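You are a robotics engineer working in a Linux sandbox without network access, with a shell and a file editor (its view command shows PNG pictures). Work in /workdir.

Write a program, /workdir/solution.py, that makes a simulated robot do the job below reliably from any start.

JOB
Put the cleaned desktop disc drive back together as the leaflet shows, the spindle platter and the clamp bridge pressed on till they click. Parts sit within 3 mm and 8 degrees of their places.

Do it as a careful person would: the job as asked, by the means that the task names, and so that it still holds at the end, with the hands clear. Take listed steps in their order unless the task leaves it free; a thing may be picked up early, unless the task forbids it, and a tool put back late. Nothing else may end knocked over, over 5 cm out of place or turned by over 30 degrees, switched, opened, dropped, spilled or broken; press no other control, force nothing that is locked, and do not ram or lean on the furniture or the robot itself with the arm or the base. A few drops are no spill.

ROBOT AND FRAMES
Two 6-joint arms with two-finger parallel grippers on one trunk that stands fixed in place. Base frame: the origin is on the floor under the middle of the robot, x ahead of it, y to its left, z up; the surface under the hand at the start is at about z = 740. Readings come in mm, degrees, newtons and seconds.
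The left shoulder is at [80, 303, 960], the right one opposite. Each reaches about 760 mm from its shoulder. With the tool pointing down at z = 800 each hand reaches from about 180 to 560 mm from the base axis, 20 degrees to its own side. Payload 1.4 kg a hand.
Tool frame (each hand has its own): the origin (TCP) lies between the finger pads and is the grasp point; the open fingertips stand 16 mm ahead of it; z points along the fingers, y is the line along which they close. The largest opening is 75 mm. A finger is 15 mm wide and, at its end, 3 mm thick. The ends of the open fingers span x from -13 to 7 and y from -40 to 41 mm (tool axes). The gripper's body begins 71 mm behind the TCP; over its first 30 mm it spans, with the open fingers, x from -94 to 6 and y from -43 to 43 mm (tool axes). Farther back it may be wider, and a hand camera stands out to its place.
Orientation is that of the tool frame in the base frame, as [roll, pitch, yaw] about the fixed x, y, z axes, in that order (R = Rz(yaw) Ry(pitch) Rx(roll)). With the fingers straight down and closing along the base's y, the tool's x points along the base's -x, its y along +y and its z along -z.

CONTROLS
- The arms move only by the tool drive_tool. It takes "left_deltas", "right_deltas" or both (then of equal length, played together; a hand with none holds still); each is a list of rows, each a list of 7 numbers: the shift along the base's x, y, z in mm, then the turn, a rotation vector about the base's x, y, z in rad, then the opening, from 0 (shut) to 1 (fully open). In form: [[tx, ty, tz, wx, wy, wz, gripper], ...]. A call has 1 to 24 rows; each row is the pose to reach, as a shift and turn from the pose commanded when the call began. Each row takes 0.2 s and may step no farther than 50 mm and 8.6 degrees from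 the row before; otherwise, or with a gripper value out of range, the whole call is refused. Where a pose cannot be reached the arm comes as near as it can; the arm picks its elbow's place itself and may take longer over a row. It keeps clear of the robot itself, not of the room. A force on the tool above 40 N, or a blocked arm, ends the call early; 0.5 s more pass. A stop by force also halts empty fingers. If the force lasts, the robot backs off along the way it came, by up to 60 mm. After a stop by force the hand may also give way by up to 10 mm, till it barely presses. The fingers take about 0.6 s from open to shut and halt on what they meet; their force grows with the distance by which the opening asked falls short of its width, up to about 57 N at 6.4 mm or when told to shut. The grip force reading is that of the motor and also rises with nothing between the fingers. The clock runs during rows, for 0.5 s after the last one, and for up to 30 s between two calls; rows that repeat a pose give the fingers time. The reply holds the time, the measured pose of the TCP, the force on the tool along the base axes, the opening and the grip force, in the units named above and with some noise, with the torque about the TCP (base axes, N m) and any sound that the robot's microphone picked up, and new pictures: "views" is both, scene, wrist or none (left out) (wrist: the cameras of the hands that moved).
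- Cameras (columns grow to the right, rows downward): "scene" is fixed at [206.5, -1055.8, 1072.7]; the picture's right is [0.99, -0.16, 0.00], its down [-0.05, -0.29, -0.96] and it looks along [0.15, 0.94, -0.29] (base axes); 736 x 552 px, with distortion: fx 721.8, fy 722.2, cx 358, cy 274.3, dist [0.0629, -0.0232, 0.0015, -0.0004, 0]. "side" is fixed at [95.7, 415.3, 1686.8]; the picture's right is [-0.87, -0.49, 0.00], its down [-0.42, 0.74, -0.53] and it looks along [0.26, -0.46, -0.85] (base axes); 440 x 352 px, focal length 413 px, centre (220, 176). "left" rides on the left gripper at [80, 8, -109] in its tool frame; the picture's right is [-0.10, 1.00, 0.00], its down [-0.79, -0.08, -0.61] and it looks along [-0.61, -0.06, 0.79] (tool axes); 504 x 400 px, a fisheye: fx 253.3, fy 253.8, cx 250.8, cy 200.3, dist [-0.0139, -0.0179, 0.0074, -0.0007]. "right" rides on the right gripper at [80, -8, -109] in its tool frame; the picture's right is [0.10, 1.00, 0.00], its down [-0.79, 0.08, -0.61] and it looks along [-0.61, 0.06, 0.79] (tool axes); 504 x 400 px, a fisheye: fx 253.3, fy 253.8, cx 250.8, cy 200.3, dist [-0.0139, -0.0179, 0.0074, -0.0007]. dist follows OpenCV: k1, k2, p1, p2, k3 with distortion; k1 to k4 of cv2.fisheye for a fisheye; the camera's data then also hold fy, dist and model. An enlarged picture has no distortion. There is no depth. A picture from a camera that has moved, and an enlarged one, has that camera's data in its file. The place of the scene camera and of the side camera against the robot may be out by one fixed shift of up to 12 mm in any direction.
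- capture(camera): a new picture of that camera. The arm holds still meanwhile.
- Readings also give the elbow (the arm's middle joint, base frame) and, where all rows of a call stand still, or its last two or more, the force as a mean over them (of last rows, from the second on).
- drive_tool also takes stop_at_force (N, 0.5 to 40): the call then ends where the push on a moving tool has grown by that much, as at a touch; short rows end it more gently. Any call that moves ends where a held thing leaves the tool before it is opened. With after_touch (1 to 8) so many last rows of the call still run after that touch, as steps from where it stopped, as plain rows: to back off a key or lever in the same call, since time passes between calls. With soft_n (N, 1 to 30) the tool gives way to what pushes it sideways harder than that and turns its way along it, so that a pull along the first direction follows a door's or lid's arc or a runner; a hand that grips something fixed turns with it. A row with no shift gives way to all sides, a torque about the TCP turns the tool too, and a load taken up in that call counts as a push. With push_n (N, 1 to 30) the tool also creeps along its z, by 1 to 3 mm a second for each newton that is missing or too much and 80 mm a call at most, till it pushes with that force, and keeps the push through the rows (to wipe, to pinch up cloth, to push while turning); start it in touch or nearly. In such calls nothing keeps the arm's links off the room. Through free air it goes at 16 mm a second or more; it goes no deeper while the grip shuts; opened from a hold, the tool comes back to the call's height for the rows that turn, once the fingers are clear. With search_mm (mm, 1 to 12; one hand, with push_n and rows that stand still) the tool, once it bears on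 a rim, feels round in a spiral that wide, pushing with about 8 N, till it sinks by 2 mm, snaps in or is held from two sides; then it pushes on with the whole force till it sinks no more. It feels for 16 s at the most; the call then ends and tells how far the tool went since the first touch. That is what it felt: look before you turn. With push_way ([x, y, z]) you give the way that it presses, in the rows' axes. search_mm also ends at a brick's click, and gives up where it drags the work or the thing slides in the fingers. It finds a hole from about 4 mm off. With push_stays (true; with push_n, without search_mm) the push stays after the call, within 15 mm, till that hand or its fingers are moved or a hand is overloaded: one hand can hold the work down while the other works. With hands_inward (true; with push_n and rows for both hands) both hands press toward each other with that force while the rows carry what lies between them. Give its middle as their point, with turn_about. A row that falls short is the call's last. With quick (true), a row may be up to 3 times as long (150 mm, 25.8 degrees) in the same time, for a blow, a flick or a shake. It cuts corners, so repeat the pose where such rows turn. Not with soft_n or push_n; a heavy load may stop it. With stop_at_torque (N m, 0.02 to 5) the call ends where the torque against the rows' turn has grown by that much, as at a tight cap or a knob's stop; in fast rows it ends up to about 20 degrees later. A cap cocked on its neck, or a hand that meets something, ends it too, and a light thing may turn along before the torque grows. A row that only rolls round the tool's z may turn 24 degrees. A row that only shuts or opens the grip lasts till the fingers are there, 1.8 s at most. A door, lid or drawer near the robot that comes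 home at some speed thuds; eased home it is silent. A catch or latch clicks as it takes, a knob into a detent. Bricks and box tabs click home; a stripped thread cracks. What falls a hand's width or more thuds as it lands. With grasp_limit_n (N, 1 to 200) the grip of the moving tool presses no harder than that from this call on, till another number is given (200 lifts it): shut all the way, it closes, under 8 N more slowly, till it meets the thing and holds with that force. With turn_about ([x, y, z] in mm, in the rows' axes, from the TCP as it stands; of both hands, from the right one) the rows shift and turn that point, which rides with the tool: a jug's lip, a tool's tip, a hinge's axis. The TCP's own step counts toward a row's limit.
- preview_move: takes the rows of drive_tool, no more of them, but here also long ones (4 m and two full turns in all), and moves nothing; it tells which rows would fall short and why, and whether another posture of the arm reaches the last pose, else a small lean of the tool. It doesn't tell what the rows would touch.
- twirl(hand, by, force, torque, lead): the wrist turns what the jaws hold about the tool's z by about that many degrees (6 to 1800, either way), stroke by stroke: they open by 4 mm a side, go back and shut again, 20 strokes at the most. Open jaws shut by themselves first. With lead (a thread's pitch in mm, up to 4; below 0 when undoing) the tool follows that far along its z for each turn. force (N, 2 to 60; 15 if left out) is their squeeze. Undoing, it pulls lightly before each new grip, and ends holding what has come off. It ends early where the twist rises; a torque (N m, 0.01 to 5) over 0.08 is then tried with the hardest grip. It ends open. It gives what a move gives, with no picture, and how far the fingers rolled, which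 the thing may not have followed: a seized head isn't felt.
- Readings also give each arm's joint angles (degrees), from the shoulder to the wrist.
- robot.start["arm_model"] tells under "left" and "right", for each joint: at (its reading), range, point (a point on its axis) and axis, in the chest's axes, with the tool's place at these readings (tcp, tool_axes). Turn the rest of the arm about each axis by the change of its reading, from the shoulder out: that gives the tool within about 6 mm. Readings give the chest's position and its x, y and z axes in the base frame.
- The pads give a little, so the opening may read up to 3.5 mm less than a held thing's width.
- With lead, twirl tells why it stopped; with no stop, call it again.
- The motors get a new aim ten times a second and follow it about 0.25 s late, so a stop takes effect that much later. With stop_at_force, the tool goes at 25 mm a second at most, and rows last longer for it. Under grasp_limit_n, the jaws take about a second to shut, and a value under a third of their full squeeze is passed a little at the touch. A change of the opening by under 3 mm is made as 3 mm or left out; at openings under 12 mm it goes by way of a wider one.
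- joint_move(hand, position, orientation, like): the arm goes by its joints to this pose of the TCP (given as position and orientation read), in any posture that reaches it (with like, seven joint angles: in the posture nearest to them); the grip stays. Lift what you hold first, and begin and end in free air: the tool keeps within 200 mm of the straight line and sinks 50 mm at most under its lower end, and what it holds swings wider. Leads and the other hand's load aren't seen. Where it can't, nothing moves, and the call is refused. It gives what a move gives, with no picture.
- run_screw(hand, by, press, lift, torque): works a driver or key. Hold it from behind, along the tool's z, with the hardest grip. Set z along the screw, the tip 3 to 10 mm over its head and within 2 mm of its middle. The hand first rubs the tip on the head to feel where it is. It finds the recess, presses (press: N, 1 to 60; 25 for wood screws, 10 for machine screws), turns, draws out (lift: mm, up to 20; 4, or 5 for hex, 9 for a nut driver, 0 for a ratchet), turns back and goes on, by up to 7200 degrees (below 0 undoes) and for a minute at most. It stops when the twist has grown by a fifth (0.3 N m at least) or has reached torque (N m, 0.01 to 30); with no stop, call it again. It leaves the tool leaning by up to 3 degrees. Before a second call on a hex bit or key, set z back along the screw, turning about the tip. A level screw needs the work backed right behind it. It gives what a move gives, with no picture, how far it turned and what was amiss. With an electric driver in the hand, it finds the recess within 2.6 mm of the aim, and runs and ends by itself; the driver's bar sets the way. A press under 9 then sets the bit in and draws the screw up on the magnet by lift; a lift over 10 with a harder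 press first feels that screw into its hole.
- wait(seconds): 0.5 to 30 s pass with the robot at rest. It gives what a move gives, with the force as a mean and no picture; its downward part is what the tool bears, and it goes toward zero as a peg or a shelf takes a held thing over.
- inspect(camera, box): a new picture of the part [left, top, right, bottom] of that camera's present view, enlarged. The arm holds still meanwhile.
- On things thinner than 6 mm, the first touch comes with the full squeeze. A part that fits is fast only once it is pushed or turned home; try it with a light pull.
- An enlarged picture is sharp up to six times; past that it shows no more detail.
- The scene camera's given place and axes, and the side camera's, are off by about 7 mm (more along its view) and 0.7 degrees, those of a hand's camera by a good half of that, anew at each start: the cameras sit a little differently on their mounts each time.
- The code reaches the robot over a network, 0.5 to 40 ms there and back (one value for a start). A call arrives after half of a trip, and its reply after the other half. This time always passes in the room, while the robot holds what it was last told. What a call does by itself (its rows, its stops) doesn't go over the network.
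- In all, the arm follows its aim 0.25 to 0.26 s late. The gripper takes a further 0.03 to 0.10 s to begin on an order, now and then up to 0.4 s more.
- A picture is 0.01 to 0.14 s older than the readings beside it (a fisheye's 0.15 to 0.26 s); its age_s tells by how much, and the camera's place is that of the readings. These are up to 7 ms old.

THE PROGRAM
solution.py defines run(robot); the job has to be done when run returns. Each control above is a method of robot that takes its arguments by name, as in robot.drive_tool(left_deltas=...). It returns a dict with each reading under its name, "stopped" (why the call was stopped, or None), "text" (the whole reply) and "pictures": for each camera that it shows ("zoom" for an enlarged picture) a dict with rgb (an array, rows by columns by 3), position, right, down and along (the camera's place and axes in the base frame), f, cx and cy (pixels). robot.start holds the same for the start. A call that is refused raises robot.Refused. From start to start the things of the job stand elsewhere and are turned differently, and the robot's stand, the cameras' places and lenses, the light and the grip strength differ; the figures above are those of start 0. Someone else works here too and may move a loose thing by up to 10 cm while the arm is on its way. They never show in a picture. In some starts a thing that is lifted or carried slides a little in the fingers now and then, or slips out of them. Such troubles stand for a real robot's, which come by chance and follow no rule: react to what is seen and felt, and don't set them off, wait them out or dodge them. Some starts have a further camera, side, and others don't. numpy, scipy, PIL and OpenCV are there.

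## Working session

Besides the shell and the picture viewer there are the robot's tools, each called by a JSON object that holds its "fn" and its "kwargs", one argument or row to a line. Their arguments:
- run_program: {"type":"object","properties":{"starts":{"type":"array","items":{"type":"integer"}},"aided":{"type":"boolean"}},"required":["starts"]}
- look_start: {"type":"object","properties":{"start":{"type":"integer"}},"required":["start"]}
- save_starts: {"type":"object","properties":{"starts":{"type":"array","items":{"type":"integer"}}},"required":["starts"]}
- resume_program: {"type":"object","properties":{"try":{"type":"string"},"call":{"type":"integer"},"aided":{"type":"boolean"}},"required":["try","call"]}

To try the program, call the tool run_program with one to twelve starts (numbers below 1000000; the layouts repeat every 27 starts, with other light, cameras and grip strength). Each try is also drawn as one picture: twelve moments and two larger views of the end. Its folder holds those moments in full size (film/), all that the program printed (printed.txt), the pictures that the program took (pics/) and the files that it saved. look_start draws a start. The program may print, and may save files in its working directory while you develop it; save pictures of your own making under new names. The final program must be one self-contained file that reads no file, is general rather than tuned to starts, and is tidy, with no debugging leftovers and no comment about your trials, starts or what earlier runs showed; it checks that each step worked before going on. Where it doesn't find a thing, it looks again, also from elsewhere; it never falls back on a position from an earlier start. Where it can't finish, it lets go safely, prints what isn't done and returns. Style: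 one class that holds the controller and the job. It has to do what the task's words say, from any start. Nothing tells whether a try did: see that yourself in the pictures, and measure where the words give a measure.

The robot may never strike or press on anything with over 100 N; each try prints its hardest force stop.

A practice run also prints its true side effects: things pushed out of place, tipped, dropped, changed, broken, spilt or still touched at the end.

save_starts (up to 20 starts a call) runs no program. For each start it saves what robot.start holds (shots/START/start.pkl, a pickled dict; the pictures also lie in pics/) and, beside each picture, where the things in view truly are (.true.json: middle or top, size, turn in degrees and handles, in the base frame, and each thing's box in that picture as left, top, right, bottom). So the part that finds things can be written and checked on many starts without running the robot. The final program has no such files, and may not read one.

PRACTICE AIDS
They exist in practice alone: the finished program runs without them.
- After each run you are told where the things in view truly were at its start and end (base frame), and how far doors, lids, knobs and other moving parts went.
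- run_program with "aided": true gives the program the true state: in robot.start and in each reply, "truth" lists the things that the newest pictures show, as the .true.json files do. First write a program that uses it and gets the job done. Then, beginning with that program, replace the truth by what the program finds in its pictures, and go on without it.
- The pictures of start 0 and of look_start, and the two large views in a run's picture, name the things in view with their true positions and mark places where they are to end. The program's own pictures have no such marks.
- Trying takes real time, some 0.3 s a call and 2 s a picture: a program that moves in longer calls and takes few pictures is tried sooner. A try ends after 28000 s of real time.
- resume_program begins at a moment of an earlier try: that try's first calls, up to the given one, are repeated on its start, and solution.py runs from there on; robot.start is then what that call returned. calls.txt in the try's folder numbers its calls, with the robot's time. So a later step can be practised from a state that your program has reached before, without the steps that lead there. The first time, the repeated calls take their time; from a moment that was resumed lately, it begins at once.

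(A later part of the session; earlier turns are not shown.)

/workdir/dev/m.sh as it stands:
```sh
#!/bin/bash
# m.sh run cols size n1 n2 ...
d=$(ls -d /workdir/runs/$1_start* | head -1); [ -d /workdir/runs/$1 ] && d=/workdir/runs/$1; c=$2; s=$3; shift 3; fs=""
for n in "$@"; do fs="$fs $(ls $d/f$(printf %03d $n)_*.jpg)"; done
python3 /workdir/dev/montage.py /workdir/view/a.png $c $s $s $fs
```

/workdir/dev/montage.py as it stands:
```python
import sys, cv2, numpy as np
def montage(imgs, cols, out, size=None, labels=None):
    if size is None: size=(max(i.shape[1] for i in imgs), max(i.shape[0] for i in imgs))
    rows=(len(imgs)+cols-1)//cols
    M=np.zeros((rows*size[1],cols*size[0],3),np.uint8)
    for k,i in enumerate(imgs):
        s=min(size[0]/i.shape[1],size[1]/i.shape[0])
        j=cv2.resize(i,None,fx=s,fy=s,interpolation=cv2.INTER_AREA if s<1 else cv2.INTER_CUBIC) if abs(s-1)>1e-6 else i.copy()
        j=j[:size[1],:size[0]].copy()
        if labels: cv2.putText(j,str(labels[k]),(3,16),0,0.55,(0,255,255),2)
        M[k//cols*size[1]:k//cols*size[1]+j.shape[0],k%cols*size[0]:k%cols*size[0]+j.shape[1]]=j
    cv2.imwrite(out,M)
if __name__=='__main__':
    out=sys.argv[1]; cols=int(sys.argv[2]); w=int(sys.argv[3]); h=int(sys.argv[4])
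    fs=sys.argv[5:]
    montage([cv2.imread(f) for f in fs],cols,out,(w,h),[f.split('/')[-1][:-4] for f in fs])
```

```bash
cd /workdir && sed -n '/^lost/,$p' runs/024_start26/log.txt | cut -c1-170 | head -120
```

```text
lost [] off []
== chassis R10 w14 >(416,-44,119) [0.0] t=59 real 146 call 92
   f075 r chassis m=0.94 n=718 s=0.5 [-0.8 -0.6  0. ] [ 0.  -0.1 -0.1]
   f076 r chassis m=0.93 n=724 s=1.4 [ 1.   0.7 -0.1] [ 0.  -0.1  0.1]
   f077 r chassis m=0.93 n=632 s=0.8 [-0.9 -0.7  0.3] [-0.2  0.1  0. ]
  picked w 14.9 F 52.7 [-0.  -1.1  0.6] [-0.2  0.1  0.3]
   f078 r chassis m=0.93 n=631 s=0.3 [-0. -0.  0.] [-0.   0.1 -0. ]
  bear 4 [-0.6, -0.3, -0.9] [-0.2 -0.  -0.2]
   f079 r chassis m=0.95 n=721 s=0.5 [-0.3 -0.1  0.8] [-0.  -0.1  0. ]
== board R0 w14 SEAT [2.5] t=92 real 170 call 109
   f080 r board m=1.00 n=448 s=1.5 [ 0.5 -0.7  0.1] [-0.6 -0.8  0.3]
   f081 r board m=1.00 n=473 s=0.5 [-0.   0.1 -0.2] [-0.1 -0.2  0. ]
   f082 r board m=0.99 n=406 s=0.7 [ 0.5 -0.   0.3] [-0.1  0.1  0.1]
  picked w 13.0 F 52.9 [0.1 0.1 0.1] [-0.   0.1  0. ]
   f083 r board m=0.98 n=439 s=1.2 [0.2 0.  0.1] [0.2 0.2 0.1]
   f084 r chassis m=0.93 n=622 s=0.9 [ 1.8 -0.4  0.3] [-0.3 -0.1  0.1]
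   f085 r board m=0.98 n=438 s=1.3 [0.2 0.  0.1] [0.3 0.1 0.1]
   f086 r chassis m=0.94 n=652 s=0.4 [-0.2 -0.1  0.1] [-0.   0.  -0.1]
  offset [ 0.8  0.1 11.9  0.1  0.  -0.3] [0.0, 0.0, 0.4]
   f087 r board m=0.98 n=435 s=0.8 [0.1 0.1 0.1] [ 0.1 -0.2  0.1]
   f088 r chassis m=0.92 n=627 s=0.9 [-0.5  0.2 -0.1] [ 0. -0. -0.]
  offset [ 0.3 -0.4  1.6  0.1  0.  -0.1] [0.0, -0.6, 0.4]
  bear 3.5 [1.0, 0.8, 4.1] [-0.6  0.5 -0.4]
  bear 1 [0.7, 0.0, 0.3] [-0.4  0.3  0.5]
   f089 r board m=0.99 n=432 s=0.8 [0.1 0.  0.1] [ 0.1 -0.2  0.1]
   f090 r chassis m=0.93 n=628 s=1.0 [-0.3  0.  -0.2] [ 0.   0.2 -0. ]
  offset [ 0.3 -0.4  0.5 -0.   0.  -0.2] [0.7, 0.0, 0.3]
   f091 r chassis m=0.93 n=557 s=0.8 [ 0.4 -0.4  0.4] [-0.1 -0.   0. ]
   f092 r board m=1.00 n=440 s=0.3 [0.3 0.1 0.3] [-0.  -0.4  0.2]
  seated board [ 0.5 -0.4  0.7 -0.  -0.3 -0. ]
== damper R-10 w13 SEAT [0.4] t=124 real 208 call 139
   f093 r damper m=0.94 n=174 s=1.4 [-1.4  3.3  1.4] [0.3 0.2 0. ]
   f094 r damper m=0.93 n=196 s=0.7 [-0.5 -0.4  0.2] [ 0.   0.1 -0. ]
   f095 r damper m=0.89 n=170 s=0.9 [ 0.6 -0.1  0.4] [ 0.1 -0.4 -0.9]
  picked w 11.6 F 2.9 [ 0.1 -0.2 -0.2] [ 0.3 -0.2 -0.4]
   f096 r damper m=0.91 n=171 s=0.4 [-0.   0.   0.2] [-0.1 -0.1 -0.8]
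   f097 r chassis m=0.91 n=620 s=1.4 [-1.7  1.3 -0.6] [ 0.5  0.1 -0.2]
   f098 r board m=0.98 n=75 s=1.5 [-0.2 -0.2 -0.6] [-0.1  0.7 -0.3]
   f099 r damper m=0.94 n=171 s=0.4 [-0.   0.   0.1] [-0.  -0.1 -0.8]
   f100 r chassis m=0.93 n=687 s=0.5 [0.  0.3 0.2] [ 0.1 -0.1  0. ]
   f101 r board m=0.92 n=66 s=1.4 [ 0.  -0.1 -0.2] [-0.4  0.3 -0.4]
  offset [-1.7  0.7 21.2  0.2  0.  -0.6] [-0.2, 0.5, 0.6]
   f102 r damper m=0.83 n=175 s=2.5 [-0.6  0.5  2.4] [ 0.4 -1.4 -2.9]
   f103 r chassis m=0.93 n=658 s=0.6 [ 0.2  0.2 -0.2] [ 0.1 -0.1  0. ]
   f104 r board m=0.90 n=64 s=0.9 [ 0.1 -0.2 -0.3] [-0.2  0.2 -0.3]
  offset [ 0.2  0.1 12.1  0.   0.  -0.4] [1.0, -1.0, 0.2]
  bear 3.5 [-0.4, 0.9, 3.1] [-0.1  1.1 -0.6]
  bear 1 [0.8, -0.2, 1.2] [-0.  -0.7  0.5]
   f105 r damper m=0.80 n=164 s=2.9 [-1.1  0.7  2.7] [0.9 1.5 2.3]
   f106 r chassis m=0.94 n=619 s=1.3 [ 0.3 -0.8  0.1] [ 0.  -0.1  0. ]
   f107 r board m=0.83 n=55 s=2.0 [-0.3  0.   0. ] [ 0.7  0.2 -0.4]
  offset [ 0.1  0.4  0.7 -0.3  0.  -0.4] [0.8, -0.2, 1.2]
   f108 r chassis m=0.91 n=706 s=1.1 [-0.6  0.7  0.6] [ 0. -0.  0.]
   f109 r board m=0.95 n=116 s=1.3 [-0.4  0.2  0.7] [-0.1  0.5 -0.1]
   f110 r damper m=0.99 n=169 s=0.3 [-0.1  0.1  0.3] [ 0.3 -0.  -0. ]
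  seated damper [ 0.1  0.4  0.8  0.  -0.  -0.4]
== damper R-10 w13 SEAT [0.5] t=156 real 247 call 169
   f111 r damper m=0.98 n=180 s=0.7 [ 0.3 -0.3  0.5] [-0.1  0.3 -0. ]
   f112 r damper m=0.96 n=198 s=0.6 [-0.4  0.2  0.1] [-0.1  0.2 -0. ]
   f113 r damper m=0.45 n=188 s=12.7 [-7.6 -5.4 -1.3] [-0.6 -7.7 -6. ] REJECT
   f114 r damper m=0.99 n=169 s=1.3 [-0.5 -0.  -4.1] [0.  0.2 0. ]
f114 Setback: the damper was not gripped well.
== damper R-10 w13 SEAT [0.5] t=176 real 264 call 184
   f115 r damper m=0.98 n=176 s=0.6 [ 0.2  0.3 -1.1] [-0.1 -0.   0. ]
   f116 r damper m=0.97 n=194 s=0.5 [ 0.2  0.3 -0.8] [0.  0.1 0. ]
   f117 r damper m=0.86 n=172 s=1.1 [-0.4 -1.1  1.1] [ 0.9 -0.  -0.2]
  picked w 11.1 F 4.2 [ 0.1 -0.1 -0. ] [0.6 0.1 0. ]
   f118 r damper m=0.87 n=172 s=0.7 [-0.3 -0.1  0.8] [ 0.3 -0.1  0.6]
   f119 r chassis m=0.93 n=583 s=0.8 [0.9 1.  0.3] [-0.1 -0.1 -0.1]
   f120 r board m=1.00 n=49 s=1.2 [ 0.1 -0.  -0.1] [ 0.3 -0.3  0.4]
   f121 r damper m=0.88 n=173 s=0.8 [-0.2 -0.   0.6] [ 0.3 -0.1  0.9]
   f122 r chassis m=0.94 n=612 s=1.0 [-0.1  0.6 -0.2] [ 0.1  0.1 -0. ]
   f123 r board m=0.99 n=44 s=1.1 [-0.1 -0.1 -0.3] [ 0.2 -0.3  0.4]
  offset [  -0.8    0.5   21.1   -0.2    0.1 -155.4] [-1.9, -1.1, 1.1]
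   f124 r damper m=0.76 n=184 s=1.8 [-0.7 -0.   1.5] [0.6 0.4 1.5]
   f125 r chassis m=0.92 n=568 s=0.9 [ 0.1 -0.4  0.5] [-0.1  0.  -0. ]
   f126 r board m=0.97 n=49 s=1.2 [-0.1 -0.3 -0.4] [-0.3 -0.3  0.4]
  offset [   0.5    0.    12.6    0.1   -0.2 -155.3] [-0.3, 0.1, -0.2]
  bear 3.5 [-0.4, -0.7, 3.8] [-0.2  0.6 -0.3]
  bear 1 [0.5, 0.2, 0.4] [-0.9  0.7  0.5]
   f127 r damper m=0.68 n=187 s=3.0 [-1.2 -0.1  2.9] [1.4 1.1 0.9]
   f128 r chassis m=0.94 n=543 s=0.7 [-0.2 -0.2  0.2] [-0.2  0.1 -0. ]
   f129 r board m=0.96 n=39 s=2.1 [-0.3  0.1  0.1] [-0.5  0.4 -0.4]
  offset [   0.4   -0.1    0.9    0.1    0.1 -155.1] [0.5, 0.2, 0.4]
   f130 r chassis m=0.94 n=599 s=1.0 [0.5 0.7 0.4] [-0. -0.  0.]
   f131 r board m=0.98 n=122 s=1.2 [-0.1 -0.1 -0.5] [ 0.5 -0.1  0.3]
   f132 r damper m=0.97 n=165 s=0.8 [0.4 0.7 0.1] [ 0.  -0.2 -0. ]
  seated damper [   0.3   -0.9    1.1   -0.2    0.1 -155.2]
== damper R0 w13 SEAT [0.3] t=202 real 301 call 213
   f133 r damper m=0.96 n=176 s=0.5 [ 0.6  0.4 -0.4] [ 0.   0.1 -0. ]
   f134 r damper m=0.96 n=190 s=0.5 [ 0.2  0.1 -0.2] [ 0.1 -0.  -0. ]
   f135 r damper m=0.86 n=163 s=1.5 [-0.2 -1.  -0.4] [ 0.   0.3 -0.9]
  picked w 11.3 F 3.5 [0.1 0.4 1. ] [0.2 0.2 0.2]
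   f136 r damper m=0.85 n=163 s=0.6 [ 0.  -0.1  0.1] [ 0.1  0.2 -0.9]
   f137 r chassis m=0.93 n=573 s=0.8 [-0.8  0.2 -0.7] [0.2 0.1 0. ]
   f138 r board m=0.99 n=247 s=1.2 [-0.3 -0.   0.5] [-0.   0.4  0.2]
   f139 r damper m=0.88 n=162 s=0.3 [-0.  -0.1  0.1] [0.1 0.2 0.2]
   f140 r chassis m=0.92 n=531 s=0.5 [-0.1 -0.2  0.2] [ 0.1 -0.  -0.1]
   f141 r board m=0.99 n=230 s=0.9 [-0.2 -0.   0.3] [0.1 0.3 0.2]
  offset [   1.6    2.3   19.7    0.4    0.1 -119. ] [0.2, 0.0, 1.3]
   f142 r damper m=0.87 n=164 s=0.4 [ 0.  -0.2  0.3] [-0.   0.3 -0.4]
   f143 r chassis m=0.91 n=538 s=0.7 [ 0.3 -0.1 -0.3] [ 0.  -0.1  0. ]
   f144 r board m=0.99 n=232 s=0.9 [-0.3 -0.1  0.3] [0.  0.2 0.2]
  offset [  -0.1   -2.    18.3   -0.2   -0.2 -119.2] [0.1, -0.2, 3.2]
   f145 r damper m=0.86 n=165 s=0.4 [-0.  -0.2  0.3] [-0.1  0.3  0. ]
   f146 r chassis m=0.91 n=543 s=1.0 [-0.1 -0.1  0.6] [-0.  -0.  -0.1]
   f147 r board m=0.99 n=238 s=1.0 [-0.3 -0.   0.6] [0.  0.2 0.1]
  offset [   0.    -0.7   21.2    0.     0.2 -119.3] [1.8, 0.4, -1.0]
   f148 r damper m=0.76 n=171 s=1.6 [ 0.1 -0.5  0.8] [-0.2 -0.8  2. ]
   f149 r chassis m=0.91 n=525 s=1.0 [-0.3  0.  -0.5] [-0.  0. -0.]
   f150 r board m=0.99 n=230 s=0.9 [-0.3 -0.   0.2] [0.1 0.2 0.2]
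  offset [  -0.1   -0.1   12.8   -0.     0.2 -119.1] [-0.1, -0.2, 0.6]
  bear 3.5 [0.1, 0.2, 2.7] [-0.7  0.6 -0.3]
  bear 1 [-1.2, -0.6, 2.0] [ 0.2 -0.   0.5]
   f151 r damper m=0.73 n=165 s=2.9 [ 0.2 -1.9  2.7] [-1.4 -0.5  1.6]
   f152 r chassis m=0.94 n=470 s=0.9 [0.4 0.2 0.3] [ 0.1 -0.1 -0.1]
   f153 r board m=0.99 n=204 s=0.6 [-0.1  0.1  0.1] [ 0.1 -0.   0.2]
  offset [  -0.3    0.5    1.     0.2    0.6 -119.2] [-1.2, -0.6, 2.0]
   f154 r chassis m=0.92 n=560 s=0.6 [-0.3 -0.   0.5] [ 0. -0.  0.]
   f155 r board m=0.99 n=221 s=0.5 [-0.2  0.   0.2] [0.1 0.1 0.1]
```

```bash
cd /workdir && sed -n '/f157/,/f243/p' runs/024_start26/log.txt | grep -v -E " (chassis|board) m" | cut -c1-130 | head -70; bash dev/m.sh 024_start26 5 280 95 102 105 113 114 127 151 160 163 166 && echo ok
```

```text
   f157 l damper m=0.95 n=154 s=1.3 [ 2.3 -2.3  2.8] [-0.3  0.3 -0.2]
   f158 l damper m=0.92 n=107 s=0.7 [ 0.2 -0.1  0.3] [ 0.4  0.1 -0.1]
   f159 l damper m=0.87 n=161 s=2.2 [-0.3 -0.2  1.6] [-0.8  2.  -0.2]
  picked w 11.3 F 3.6 [-0.5 -0.6  0.2] [-0.8  1.3 -0.2]
   f160 l damper m=0.78 n=159 s=1.0 [0.1 0.2 0.5] [-0.2  0.8 -0.3]
   f163 l damper m=0.81 n=160 s=0.8 [0.2 0.2 0.6] [-0.2  0.5 -0.3]
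  offset [ -0.    1.5  21.7   0.2   0.  -59.7] [-0.5, 0.8, 0.5]
   f166 l damper m=0.64 n=175 s=1.7 [0.4 0.7 1.4] [ 0.4  0.6 -1.8]
  offset [  0.2  -0.5  10.7   0.1  -0.2 -59.5] [0.0, -0.5, -0.4]
  bear 3.5 [-0.8, 0.1, 2.9] [ 0.6  0.7 -0.4]
  bear 1 [-1.2, -0.4, 0.0] [0.6 0.9 0.9]
   f169 l damper m=0.65 n=172 s=6.8 [3.2 3.4 6.4] [ 3.1 -2.1 -2.7]
  offset [  3.6  -1.2   5.9   1.9  -3.9 -59.5] [-1.2, -0.4, 0.0]
   f172 l damper m=0.60 n=173 s=4.6 [-1.6 -1.8 -2.5] [-3.4 -0.5 -1.7]
  offset [  0.6  -0.6  20.   -3.    0.8 -59.9] [1.8, -1.0, -1.0]
   f175 l damper m=0.68 n=176 s=2.1 [-0.9 -0.8 -1.5] [-0.5  1.3 -2.7]
  offset [ -2.1  -1.4  20.8  -0.3   0.3 -60.1] [-0.4, 0.8, 4.3]
   f178 l damper m=0.67 n=175 s=2.4 [-1.1 -0.9 -1.6] [-0.3  1.7 -2.3]
  offset [ -0.7  -0.3  21.   -0.3   0.2 -60.1] [1.1, -0.9, 0.8]
   f181 l damper m=0.66 n=170 s=2.4 [-1.  -0.6 -1.2] [ 0.2  2.4 -0.2]
  offset [  2.6  -0.3   8.6   0.3  -0.7 -60. ] [-0.2, -0.1, 0.6]
  bear 3.5 [1.1, -1.5, 5.1] [ 0.7  0.8 -0.1]
  bear 1 [1.4, -1.0, 1.7] [0.3 0.6 0.7]
   f184 l damper m=0.59 n=159 s=1.9 [-0.3 -0.1 -0.2] [ 0.7  1.4 -2.7]
  offset [  2.6  -0.2   3.3   0.1  -0.6 -59.9] [1.4, -1.0, 1.7]
   f187 l damper m=0.67 n=174 s=1.7 [-0.8 -0.6 -1. ] [-0.1  1.4 -0.4]
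  offset [  1.9  -0.   19.    0.5  -0.4 -60.3] [0.4, -0.2, -1.2]
   f190 l damper m=0.67 n=176 s=1.9 [-0.9 -0.6 -1.2] [ 0.2  1.7 -0.8]
  offset [  1.9  -0.8  10.8   0.7  -0.3 -60. ] [0.1, -1.0, -1.1]
  bear 3.5 [1.2, 1.2, 3.8] [ 0.5  0.9 -0.3]
  bear 1 [-3.4, 2.1, 0.2] [0.2 1.4 0.7]
   f193 l damper m=0.56 n=161 s=2.2 [-0.2  0.   0.3] [ 0.3  2.2 -0.7]
  offset [  1.9  -0.5   3.4   0.3  -0.5 -60. ] [-3.4, 2.1, 0.2]
   f196 l damper m=0.67 n=176 s=2.4 [-1.  -0.8 -1.4] [-0.3  1.9 -2. ]
  offset [  0.4   1.   21.2   0.2  -0.2 -59.9] [4.0, -3.6, -1.4]
   f199 l damper m=0.68 n=178 s=2.1 [-0.9 -0.7 -1.3] [-0.2  1.4 -1.7]
  offset [ -0.2   1.1  20.6  -0.   -0.1 -60. ] [0.6, 0.5, 4.8]
   f202 l damper m=0.69 n=176 s=1.9 [-0.9 -0.7 -1.3] [-0.3  1.2 -0.5]
  offset [ -1.8   0.2  20.9  -0.2   0.1 -60.1] [-0.8, 0.5, 1.0]
   f205 l damper m=0.68 n=177 s=3.0 [-1.1 -0.8 -1.5] [ 1.5  1.1 -1.5]
  offset [ -2.1  -0.2  20.4  -0.2   0.1 -60. ] [1.2, -1.5, 4.9]
   f208 l damper m=0.69 n=176 s=2.7 [-0.9 -0.6 -1.2] [1.5 0.3 0.1]
  offset [  0.7  -3.6  20.6  -0.5   0.2 -60.1] [3.5, -4.0, -0.4]
   f211 l damper m=0.64 n=174 s=2.9 [-0.7 -0.4 -0.9] [ 1.8  0.7 -2.2]
  offset [  2.8  -0.7   9.1   0.5  -0.3 -59.9] [1.2, -0.3, 0.6]
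  bear 3.5 [0.5, -0.5, 5.6] [ 0.7  0.8 -0.2]
  bear 1 [-1.4, 1.5, 1.3] [0.2 1.2 0.5]
   f214 l damper m=0.52 n=162 s=4.7 [1.7 1.4 2.9] [ 2.7 -1.6 -4.2] REJECT
  offset [  2.7  -0.5   3.2   0.6  -0.4 -59.9] [-1.4, 1.5, 1.3]
   f217 l damper m=0.70 n=176 s=3.5 [-1.1 -0.8 -1.4] [ 1.2  1.2 -4.5]
  offset [  2.6   1.2  18.9   2.   -0.6 -60.5] [2.4, -1.4, -0.4]
   f220 l damper m=0.66 n=175 s=1.6 [0.1 0.  0. ] [ 0.1 -0.7 -3.3]
  offset [  1.4   0.6  15.6  -0.3   0.1 -60.4] [0.6, 0.5, 0.8]
f222 Setback: the damper does not go in.
== damper L0 w13 >(380,66,0) [2.3] t=349 real 519 call 366
   f223 l damper m=0.49 n=183 s=11.6 [ 0.3 -0.   1.4] [-8.7  7.   0.4] REJECT
  bear 1 [0.5, 0.2, 3.9] [-0.8 -0.8 -0. ]
   f224 l damper m=0.94 n=185 s=0.5 [-0.1 -0.1  0. ] [0.3 0.1 0. ]
== damper L0 w13 SEAT [0.1] t=360 real 531 call 374
   f225 l damper m=0.95 n=176 s=0.9 [-0.7 -0.3 -0.4] [0.1 0.1 0. ]
   f226 l damper m=0.92 n=194 s=0.5 [-0.1 -0.  -0.7] [0.1 0.  0. ]
   f227 l damper m=0.32 n=166 s=6.5 [-0.2 -0.5  0.6] [-7.2  4.8  1.1] REJECT
   f228 l damper m=0.95 n=176 s=0.3 [-0.8 -0.3  0. ] [-0.   0.3  0. ]
f228 Setback: the damper was not gripped well.
== damper L0 w13 SEAT [0.1] t=376 real 547 call 387
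   f229 l damper m=0.95 n=176 s=1.1 [ 0.1 -0.4 -0.7] [-0.2 -0.  -0. ]
   f230 l damper m=0.93 n=191 s=0.4 [-0.4 -0.2 -0.4] [0. 0. 0.]
   f231 l damper m=0.55 n=177 s=9.2 [-0.2 -0.1  3.2] [-6.6  9.5  1. ]
  picked w 11.6 F 2.7 [-0.3 -0.3  1.9] [-6.6  9.2  0.1]
   f232 l damper m=0.90 n=163 s=9.0 [ 0.1 -0.   0.3] [ 3.2 -6.7 -0.3]
okls: cannot access '/workdir/runs/024_start26_start*': No such file or directory
```

View /workdir/view/a.png

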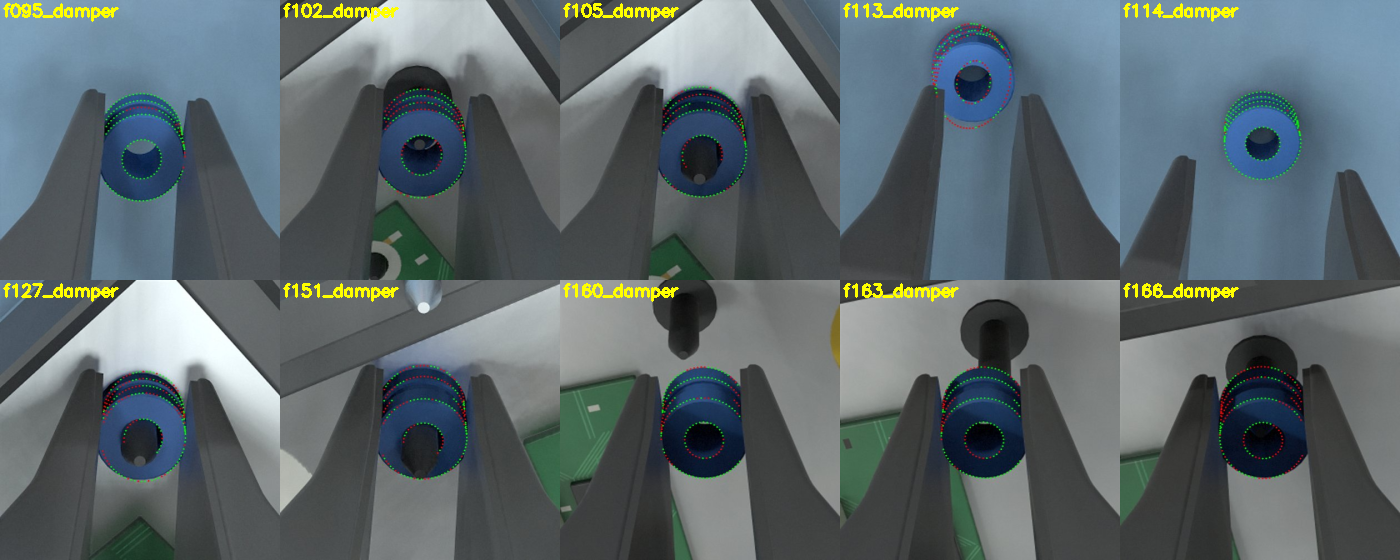

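```bash
cd /workdir && sed -i 's#^d=$(ls -d /workdir/runs/$1_start\* | head -1);#d=$(ls -d /workdir/runs/$1_start* 2>/dev/null | head -1);#' dev/m.sh && fs=""; for r in 26 21 25 12; do for n in $(grep -B3 "not gripped well" runs/024_start$r/log.txt | grep REJECT | sed 's/ *f\([0-9]*\).*/\1/'); do fs="$fs $(ls runs/024_start$r/f${n}_*)"; done; done; echo $fs | tr ' ' '\n' | sed 's/runs.024_//' | tr '\n' ' '; python3 dev/montage.py view/a.png 6 240 240 $fs runs/024_start26/f223* runs/024_start26/f231* && grep -B5 "not gripped well" runs/024_start{21,12}/log.txt | cut -c10-130 | grep -v "^--" | head -80
```

```text
start26/f113_damper.jpg start26/f227_damper.jpg start21/f175_damper.jpg start21/f215_damper.jpg start21/f276_damper.jpg start21/f298_yellowgear.jpg start21/f302_yellowgear.jpg start25/f142_damper.jpg start25/f405_damper.jpg start12/f110_damper.jpg start12/f137_damper.jpg start12/f215_damper.jpg start12/f295_damper.jpg start12/f299_damper.jpg start12/f324_damper.jpg start21/log.txt-   f173 r damper m=0.96 n=175 s=1.0 [-0.4 -0.5  0. ] [ 0.2  0.3 -0. ]
start21/log.txt-   f174 r damper m=0.94 n=197 s=0.6 [ 0.1 -0.1 -0.3] [0.2 0.3 0. ]
start21/log.txt-   ! stopped in row 3 (right hand): the held thing left the tool; the commanded pose is now the measured 
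start21/log.txt-   f175 r damper m=0.37 n=207 s=8.3 [-6.3 -0.7  0.9] [ 4.  -3.1  0.1] REJECT
start21/log.txt-   f176 r damper m=0.97 n=171 s=1.6 [ 1.9  0.  -5.1] [0.2 0.5 0. ]
start21/log.txt:f176 Setback: the damper was not gripped well.

start21/log.txt-   f213 r damper m=0.97 n=175 s=1.0 [ 1.  -0.  -0.9] [-0.1  0.  -0. ]
start21/log.txt-   f214 r damper m=0.95 n=190 s=0.7 [ 0.4  0.4 -0.5] [-0. -0. -0.]
start21/log.txt-   ! stopped in row 1 (right hand): the held thing left the tool; the commanded pose is now the measured 
start21/log.txt-   f215 r damper m=0.32 n=205 s=7.4 [-6.1 -0.2 -2.5] [1.1 0.4 4. ] REJECT
start21/log.txt-   f216 r damper m=0.97 n=171 s=1.1 [-0.2  0.1 -2.9] [-0.1 -0.3 -0. ]
start21/log.txt:f216 Setback: the damper was not gripped well.

start21/log.txt-   f274 r damper m=0.98 n=173 s=0.7 [ 0.3  0.9 -0.2] [0.1 0.  0. ]
start21/log.txt-   f275 r damper m=0.96 n=192 s=0.9 [ 0.9 -0.1 -0.5] [ 0.1 -0.1  0. ]
start21/log.txt-   ! stopped in row 2 (right hand): the held thing left the tool; the commanded pose is now the measured 
start21/log.txt-   f276 r damper m=0.48 n=206 s=8.8 [-3.9 -0.  -1. ] [ 7.1  3.5 -8.3] REJECT
start21/log.txt-   f277 r damper m=0.96 n=172 s=0.6 [ 0.2  1.4 -0.1] [ 0.4 -0.4 -0. ]
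start21/log.txt:f277 Setback: the damper was not gripped well.

start21/log.txt-== yellow gear R10 w13 SEAT [0.2] t=475 real 655 call 504
start21/log.txt-   f296 r yellow gear m=0.85 n=388 s=0.6 [0.5 0.8 0. ] [0.1 0.2 0. ]
start21/log.txt-   f297 r yellow gear m=0.81 n=394 s=0.4 [ 0.   0.3 -0.5] [ 0.1  0.2 -0. ]
start21/log.txt-   f298 r yellow gear m=0.40 n=333 s=3.9 [ 0.3 -0.2 -0. ] [ 5.2 -2.5  0. ] REJECT
start21/log.txt-   f299 r yellow gear m=0.85 n=359 s=0.4 [0.7 0.2 0.6] [ 0.3 -0.1  0. ]
start21/log.txt:f299 Setback: the yellow gear was not gripped well.
start21/log.txt-== yellow gear R10 w13 SEAT [0.2] t=492 real 670 call 518
start21/log.txt-   f300 r yellow gear m=0.84 n=406 s=1.6 [ 0.4 -0.9 -0. ] [ 0.1  0.1 -0. ]
start21/log.txt-   f301 r yellow gear m=0.82 n=421 s=0.6 [-0.2  0.4  0.1] [ 0.   0.1 -0. ]
start21/log.txt-   f302 r yellow gear m=0.40 n=337 s=4.9 [-0.  -0.8 -0.2] [ 5.8 -4.6 -0. ] REJECT
start21/log.txt-   f303 r yellow gear m=0.84 n=357 s=0.3 [ 0.3 -0.6  0.7] [-0.  -0.1 -0. ]
start21/log.txt:f303 Setback: the yellow gear was not gripped well.

start12/log.txt-== damper R10 w13 SEAT [1.3] t=153 real 243 call 169
start12/log.txt-   f108 r damper m=0.96 n=172 s=0.4 [-0.4 -0.1  0.6] [-0.1  0.1 -0. ]
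start12/log.txt-   f109 r damper m=0.95 n=188 s=1.1 [-0.5 -0.4 -0.6] [-0.2  0.1 -0. ]
start12/log.txt-   f110 r damper m=0.19 n=188 s=10.8 [-9.5 -3.2 -3.6] [ 3.2  1.6 -0.8] REJECT
start12/log.txt-   f111 r damper m=0.97 n=164 s=1.9 [ 1.5 -0.3 -6. ] [0.  0.5 0.2]
start12/log.txt:f111 Setback: the damper was not gripped well.

start12/log.txt-   f135 r damper m=0.95 n=174 s=0.6 [-0.7 -0.4  0.8] [-0.1  0.2 -0. ]
start12/log.txt-   f136 r damper m=0.96 n=186 s=0.6 [-0.3 -0.2 -0.3] [-0.   0.1 -0. ]
start12/log.txt-   ! stopped in row 1 (right hand): the held thing left the tool; the commanded pose is now the measured 
start12/log.txt-   f137 r damper m=0.53 n=203 s=1.4 [-1.1  0.   1.9] [ 0.7 -0.   0.3] REJECT
start12/log.txt-   f138 r damper m=0.96 n=172 s=0.5 [ 1.1 -0.3  0.3] [ 0.2 -0.  -0. ]
start12/log.txt:f138 Setback: the damper was not gripped well.

start12/log.txt-   f213 r damper m=0.95 n=174 s=0.6 [ 0.4  0.6 -0.6] [0.1 0.1 0. ]
start12/log.txt-   f214 r damper m=0.95 n=188 s=0.7 [ 0.3 -0.4 -0.3] [0.1 0.1 0. ]
start12/log.txt-   ! stopped in row 2 (right hand): the held thing left the tool; the commanded pose is now the measured 
start12/log.txt-   f215 r damper m=0.22 n=196 s=12.7 [-9.2  0.8 -4.3] [ 7.2 -2.2  0.8] REJECT
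start12/log.txt-   f216 r damper m=0.97 n=168 s=1.5 [ 2.5 -2.9 -2.5] [-0.4  0.4 -0.1]
start12/log.txt:f216 Setback: the damper was not gripped well.

start12/log.txt-   f293 r damper m=0.97 n=175 s=0.8 [-0.3 -0.5  0.3] [ 0.  -0.3 -0. ]
start12/log.txt-   f294 r damper m=0.94 n=190 s=0.6 [-0.4 -0.1 -0.1] [ 0.  -0.3  0. ]
start12/log.txt-   ! stopped in row 2 (right hand): the held thing left the tool; the commanded pose is now the measured 
start12/log.txt-   f295 r damper m=0.48 n=202 s=3.8 [-3.8 -0.4 -0.3] [0.5 0.3 1.2] REJECT
start12/log.txt-   f296 r damper m=0.97 n=179 s=0.8 [ 0.5  0.3 -2.3] [ 0.2 -0.6 -0. ]
start12/log.txt:f296 Setback: the damper was not gripped well.
start12/log.txt-== damper R20 w13 SEAT [2.2] t=520 real 739 call 550
start12/log.txt-   f297 r damper m=0.98 n=175 s=0.5 [ 0.2 -0.1 -0.4] [ 0.1  0.2 -0. ]
start12/log.txt-   f298 r damper m=0.95 n=189 s=0.9 [ 0.1  0.1 -1. ] [ 0. -0. -0.]
start12/log.txt-   f299 r damper m=0.51 n=159 s=5.9 [ 3.3  0.6 -1.7] [-3.5 -6.4  0.9] REJECT
start12/log.txt-   f300 r damper m=0.96 n=179 s=0.8 [0.6 0.2 1.1] [ 0.3 -0.5 -0. ]
start12/log.txt:f300 Setback: the damper was not gripped well.

start12/log.txt-== damper R28 w13 SEAT [1.8] t=562 real 780 call 591
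start12/log.txt-   f319 r damper m=0.98 n=186 s=1.4 [-2.5 -0.6  0.2] [0. 0. 0.]
start12/log.txt-   f320 r damper m=0.96 n=193 s=0.7 [-0.6  0.4  0.3] [ 0.1 -0.1  0. ]
start12/log.txt-   ! stopped in row 3 (right hand): the held thing left the tool; the commanded pose is now the measured 
start12/log.txt-   f321 r damper m=0.98 n=181 s=0.8 [-1.3 -1.   0.2] [ 0.1  0.4 -0. ]
start12/log.txt:f321 Setback: the damper was not gripped well.

start12/log.txt-   f322 r damper m=0.96 n=176 s=3.6 [ 0.  -1.6 -0.7] [-0.   0.1 -0. ]
start12/log.txt-   f323 r damper m=0.95 n=197 s=0.8 [-0.2  0.4 -0.4] [-0.1 -0.1  0. ]
start12/log.txt-   ! stopped in row 4 (right hand): the held thing left the tool; the commanded pose is now the measured 
start12/log.txt-   f324 r damper m=0.23 n=82 s=18.1 [ 5.3 -6.   9.6] [14.6  5.  -0. ] REJECT
start12/log.txt-   f325 r damper m=0.97 n=183 s=2.2 [-1.3 -0.3 -5.6] [ 0.1  0.2 -0. ]
```

View /workdir/view/a.png

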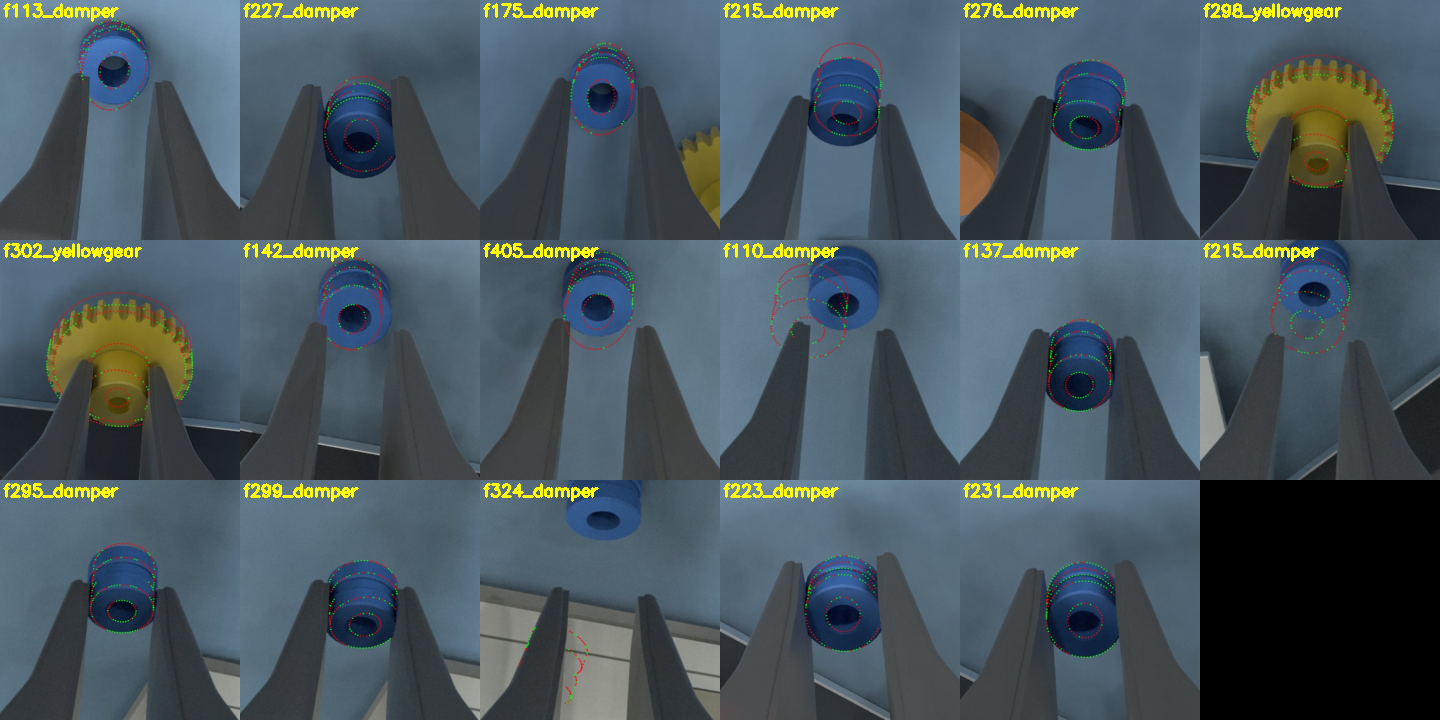

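```bash
cd /workdir && sed -n '/^== bridge/,$p' runs/024_start21/log.txt | grep -v -E " (chassis|board|loader|pickup) m" | cut -c1-130 | head -40; sed -n 172,176p runs/024_start26/calls.txt | cut -c1-300
```

```text
== bridge L0 w40 SEAT [0.2] t=777 real 991 call 788
   f474 l bridge m=0.97 n=293 s=1.2 [-0.5  1.3 -1.2] [0.7 0.2 0. ]
   f475 l bridge m=0.98 n=310 s=0.9 [ 0.3  0.7 -0. ] [ 0.1  0.1 -0. ]
   f476 l bridge m=0.93 n=296 s=1.3 [-0.  -0.3  1.1] [-0.3  0.3 -0. ]
  picked w 39.4 F 57.0 [-0.5  0.1  0.3] [-0.1  0.2  0.1]
   f477 l bridge m=0.87 n=324 s=0.9 [-0.1  0.   0.1] [-0.6  0.  -0. ]
   f481 l bridge m=0.87 n=320 s=1.0 [-0.1  0.   0.1] [-0.6  0.1 -0.1]
  offset [ 2.2  1.8 12.2  0.5 -0.4 -0.3] [0.0, -0.9, -0.5]
   f485 l bridge m=0.93 n=293 s=0.8 [-0.1  0.   0.1] [-0.3  0.1 -0.1]
  offset [ 0.6  2.1  4.2 -0.   0.3 -0.2] [1.1, 0.3, 1.3]
  bear 3.5 [-1.3, 0.5, 1.9] [ 0.5  1.3 -0.2]
  bear 8 [-0.3, 1.0, 6.8] [ 0.5  0.7 -1.8]
  bear 11 [-0.6, 0.7, 9.5] [ 0.6  1.1 -2.1]
  bear 14 [0.2, -0.5, 12.3] [ 0.3  1.3 -2.6]
  bear 17 [0.3, -0.1, 15.8] [ 0.3  1.5 -2.9]
  bear 20 [0.2, 1.5, 18.9] [ 0.3  1.5 -3.3]
  bear 23 [-0.8, 1.0, 21.9] [ 0.4  1.8 -3.6]
  bear 26 [-0.6, 0.4, 26.0] [ 0.2  2.  -3.8]
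  bear 29 [-1.1, 0.9, 28.1] [-1.3  3.1 -5.7]
  bear 32 [-1.2, 1.0, 30.4] [-3.1  4.3 -9.2]
  bear 35 [-1.4, 0.9, 33.2] [-3.2  4.5 -9.7]
  bear 1 [-0.6, -0.2, 3.6] [ 3.5 -4.2  8.4]
   f489 l bridge m=0.87 n=322 s=4.2 [-0.2 -0.   0.3] [-0.7  1.4 -0.1]
  offset [-0.6  8.3 12.  -0.9  1.7  1.1] [-0.1, 1.2, -0.9]
   f493 l bridge m=0.86 n=326 s=2.1 [ 0.1 -0.1 -0.1] [-0.2 -0.7 -0. ]
  offset [ 0.  -2.   7.1 -0.3  0.  -0. ] [-0.9, -0.5, 2.9]
   f497 l bridge m=0.87 n=318 s=2.1 [ 0.  -0.1  0. ] [ 0.  -0.7 -0. ]
  offset [ 1.1 -6.6 12.2 -0.5 -0.5 -0.2] [1.3, -0.8, -0.7]
   f501 l bridge m=0.88 n=326 s=2.5 [ 0.1 -0.1 -0.1] [-0.2 -0.9 -0. ]
  offset [-1.1  2.6  6.2 -0.1 -0.1 -0.4] [-1.4, -0.2, 4.1]
   f505 l bridge m=0.85 n=317 s=2.7 [ 0.1 -0.1 -0. ] [-0.2 -0.9 -0. ]
  offset [ 1.8 -1.6 12.4 -0.1 -0.   0.1] [-1.5, 1.1, -0.8]
   f509 l bridge m=0.87 n=316 s=2.9 [ 0.1 -0.1 -0.1] [-0.1 -1.  -0. ]
  offset [ 0.5  2.8  5.7 -0.1 -0.8 -0.4] [-0.9, 0.9, 2.2]
   f513 l bridge m=0.86 n=328 s=2.8 [ 0.1 -0.1 -0. ] [-0.1 -1.  -0. ]
  offset [-0.9 -2.8 11.9 -0.3  0.1  0.1] [-1.6, 0.4, -0.4]
   f517 l bridge m=0.87 n=319 s=3.2 [ 0.1 -0.1 -0.1] [-0.1 -1.1 -0. ]
  offset [-2.2  0.   6.3 -0.1 -0.2 -0.1] [-0.1, 0.0, 2.4]
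   f521 l bridge m=0.86 n=328 s=3.2 [ 0.1 -0.1 -0. ] [-0.  -1.1 -0. ]
  offset [-0.6 -4.1 12.3 -0.4 -0.1 -0.1] [0.1, 0.1, -0.9]
172 161.4 s drive_tool
173 161.4 s inspect
174 162.4 s drive_tool
175 163.8 s drive_tool
176 164.7 s drive_tool
```

```bash
cd /workdir && grep -n -B3 "snap\|heard" runs/024_start{21,12}/log.txt | cut -c10-150 | head -40; for s in 21 26 9; do echo; sed -n '/^== bridge/,/seated/p' runs/019_start$s/log.txt | grep -v "^   f" | cut -c1-110; done; grep -n "^== bridge" -A24 runs/024_start12/log.txt | grep -v "   f[0-9]" | cut -c1-110 | head -24
```

```text
start21/log.txt-584-  bear 8 [-0.7, -0.7, 7.9] [-0.5  0.4 -1.3]
start21/log.txt-585-  bear 11 [0.8, 0.7, 10.6] [-0.8  0.3 -1.7]
start21/log.txt-586-  bear 14 [-0.1, 0.7, 14.4] [-0.8  0.2 -2.8]
start21/log.txt:587:   ! None ['heard: snap']

start21/log.txt-1054-  offset [-0.1 -2.5 11.9 -0.7 -0.2 -0. ] [0.1, 0.0, 21.9]
start21/log.txt-1055-f764 Setback: the bridge does not go in.
start21/log.txt-1056-== bridge L0 w40 >(380,198,0) [2.6] t=1167 real 1697 call 1228
start21/log.txt:1057:   ! None ['heard: snap']

start12/log.txt-803-  bear 3.5 [0.5, 0.2, 1.9] [ 0.5 -0.9 -0.3]
start12/log.txt-804-  bear 8 [1.4, 0.6, 9.3] [ 0.3 -1.2 -1. ]
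start12/log.txt-805-  bear 11 [-0.7, 0.3, 9.7] [ 0.2 -1.2 -1.7]
start12/log.txt:806:   ! None ['heard: snap']

start12/log.txt-1587-  bear 14 [0.0, 1.8, 14.2] [-0.1 -0.5 -2.5]
start12/log.txt-1588-  bear 17 [-1.1, -0.3, 15.3] [-0.  -0.5 -3.2]
start12/log.txt-1589-  bear 20 [-1.4, 0.4, 19.0] [-0.4 -0.7 -3.4]
start12/log.txt:1590:   ! None ['heard: snap']

== bridge 0 left tilt 20 w 40 cost 0.4 t=423 real 444
  pick 75 39.4 57.3 [1.6 0.1 1.9] [-0.  -0.1  0. ]
  entry [ 0.1 -0.2 10.4] 7.2
  plunge [-0.6 -0.   2.4] [-1.9, 0.2, 0.7]
  seen   [0.3 1.2 1.9] [-1.2  0.4  1.9] [-0.1 -0.2 -0.1]
  down [0.6 0.4 2.5] [-0.7, -1.0, 3.1]
  press 10 [ 0.1 -0.2  2.2] [-2.6, 1.3, 3.8]
  press 20 [ 0.1 -0.1  1.9] [-1.9, 2.1, 8.9]
  press 30 [ 0.1 -0.2  1.5] [-2.3, 1.7, 11.7]
  press 40 [ 0.3 -0.4  1. ] [-2.1, 2.8, 15.5]
  press 50 [ 0.3 -0.5  0.5] [-3.7, 3.1, 18.0]
  press 60 [ 0.2 -0.5 -0.2] [-4.1, 5.5, 21.4]
   ! None ['heard: snap']
  press 70 [-0.4 -0.2 -1.5] [-5.9, 5.9, 24.3]
  pressed 70 [-5.9, 5.9, 24.3] True
  eased [-0.1 -0.4  1.6]
  seated bridge [-0.8  0.2  1. ] [ 0.2 -0.3  0.1] t=458

== bridge 0 left tilt 10 w 40 cost 0.2 t=393 real 416
  pick 75 39.4 53.1 [0.3 0.1 2.1] [-0.4 -0.2 -0.1]
  entry [ 0.8 -0.3 10.4] 7.2
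  plunge [ 0.9 -0.4  6.6] [1.1, -1.9, 5.1]
  seen   [1.9 0.  7.1] [0.3 1.9 7.1] [ 0.2 -0.  -0.1]
  entry [0.8 0.1 9.1] 7.2
  plunge [0.4 0.4 6.1] [1.4, -0.4, 2.1]
  seen   [1.6 0.1 6.7] [0.1 1.6 6.7] [ 0.1  0.2 -0.2]
  entry [ 0.4  0.4 10.1] 7.2
  plunge [-0.7  0.4  2.3] [0.1, 0.5, 0.0]
  seen   [0.4 0.  2. ] [0.1 0.4 2. ] [-0.4 -0.2  0.1]
  down [-0.2  0.3  2.2] [0.6, 0.2, 0.4]
  press 10 [0.2 0.2 1.1] [2.4, -0.1, 4.6]
  press 20 [ 0.3 -0.   0.2] [1.4, -1.7, 9.8]
  press 30 [ 0.3  0.2 -0.8] [-0.8, 1.2, 11.0]
  press 40 [ 0.1 -0.1 -1.6] [-0.5, 0.0, 13.9]
  press 50 [ 0.4  0.3 -2.4] [-1.7, 0.8, 16.1]
   ! None ['heard: snap']
  press 60 [ 0.2  0.5 -3.9] [-3.1, 2.3, 19.0]
  pressed 60 [-3.1, 2.3, 19.0] True
  eased [-1.1  0.7  0.3]
  seated bridge [-0.1  0.   0.2] [ 0.3 -0.6  0.1] t=444

== bridge 0 left tilt 0 w 40 cost 0.2 t=435 real 445
  pick 75 39.5 57.2 [-0.1 -0.  -0.2] [-0.4  0.1 -0.1]
  entry [ 0.  -0.4  9.9] 7.2
  plunge [ 0.2 -0.2  1.6] [0.0, 0.0, 1.1]
  seen   [0.  0.6 3.1] [-0.6  0.1  3.1] [ 0.   0.6 -0.2]
  down [ 0.9 -0.2  2.8] [2.6, -2.5, 4.1]
  press 10 [ 0.6 -0.1  2. ] [2.4, -2.6, 6.7]
  press 20 [ 0.8 -0.2  1.1] [2.1, -2.0, 10.9]
  press 30 [0.9 0.1 0.5] [0.6, 0.1, 12.2]
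   ! None ['heard: snap']
  press 40 [ 1.  -0.3 -1.3] [0.8, -2.7, 13.8]
  pressed 40 [0.8, -2.7, 13.8] True
  eased [ 0.4 -0.5  1.1]
  seated bridge [-0.1 -0.   0.3] [-0.4 -0.3  0.2] t=472
879:== bridge L10 w40 >(308,-88,100) [4.4] t=1063 real 1379 call 1092
883-  picked w 39.1 F 55.8 [ 1.3 -0.1 -0.4] [ 0.1 -0.5 -0. ]
885-  bear 1 [-1.0, 0.9, 0.8] [-1.  -0.6  0.2]
887:== bridge R0 w40 SEAT [0.2] t=1086 real 1402 call 1109
891-  picked w 39.4 F 55.7 [0.5 0.  0.5] [-0.1  0.1 -0.3]
900-  offset [ 0.1  0.3 13.   0.   0.  -0.2] [-0.5, -0.1, -1.1]
905-  offset [-0.9  0.3  5.  -0.2  0.  -0. ] [1.3, 0.8, 1.8]
910-  offset [ 0.1 -0.7 10.1  0.1 -0.2 -0.2] [0.1, 0.1, -1.1]
--
977:== bridge R0 w40 >(362,-176,-19) [2.6] t=1165 real 1518 call 1194
979-  bear 1 [-1.8, -0.1, -0.8] [-0.1 -0.6  0.1]
981:== bridge R0 w40 SEAT [0.1] t=1177 real 1529 call 1202
985-  picked w 39.4 F 55.6 [ 0.2  0.  -0.8] [0.2 0.  0.2]
994-  offset [-0.8 -0.2 10.2  0.3  0.3  0. ] [0.2, -0.3, -0.2]
999-  offset [ 1.1 -0.2  7.8 -0.6  1.   0.1] [-1.0, 1.1, 1.4]
1004-  offset [ 0.6 -1.7 13.1  0.1 -0.4  0.1] [-2.3, -0.5, -0.3]
--
1071:== bridge R0 w40 >(362,-198,0) [2.5] t=1247 real 1643 call 1286
1073-  bear 1 [0.9, 0.1, 1.0] [-0.2  0.6  0.3]
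1075:== bridge R0 w40 SEAT [0.1] t=1257 real 1653 call 1294
1079-  picked w 39.4 F 55.9 [1.7 0.  0.6] [ 0.4 -0.6 -0. ]
1088-  offset [-1.6 -1.6 11.2  0.3  0.3 -0.1] [-1.1, 0.3, -0.3]
1093-  offset [-0.4 -1.5  8.5  0.1 -0.  -0.1] [-0.4, -0.3, 3.7]
1098-  offset [ 1.  -1.2 11.3 -0.1 -0.1 -0. ] [0.0, -0.3, -0.9]
```

```bash
cd /workdir && bash dev/m.sh 024_start21 4 360 476 477 485 486 489 493 494 501 && echo ok
```

```text
ok
```

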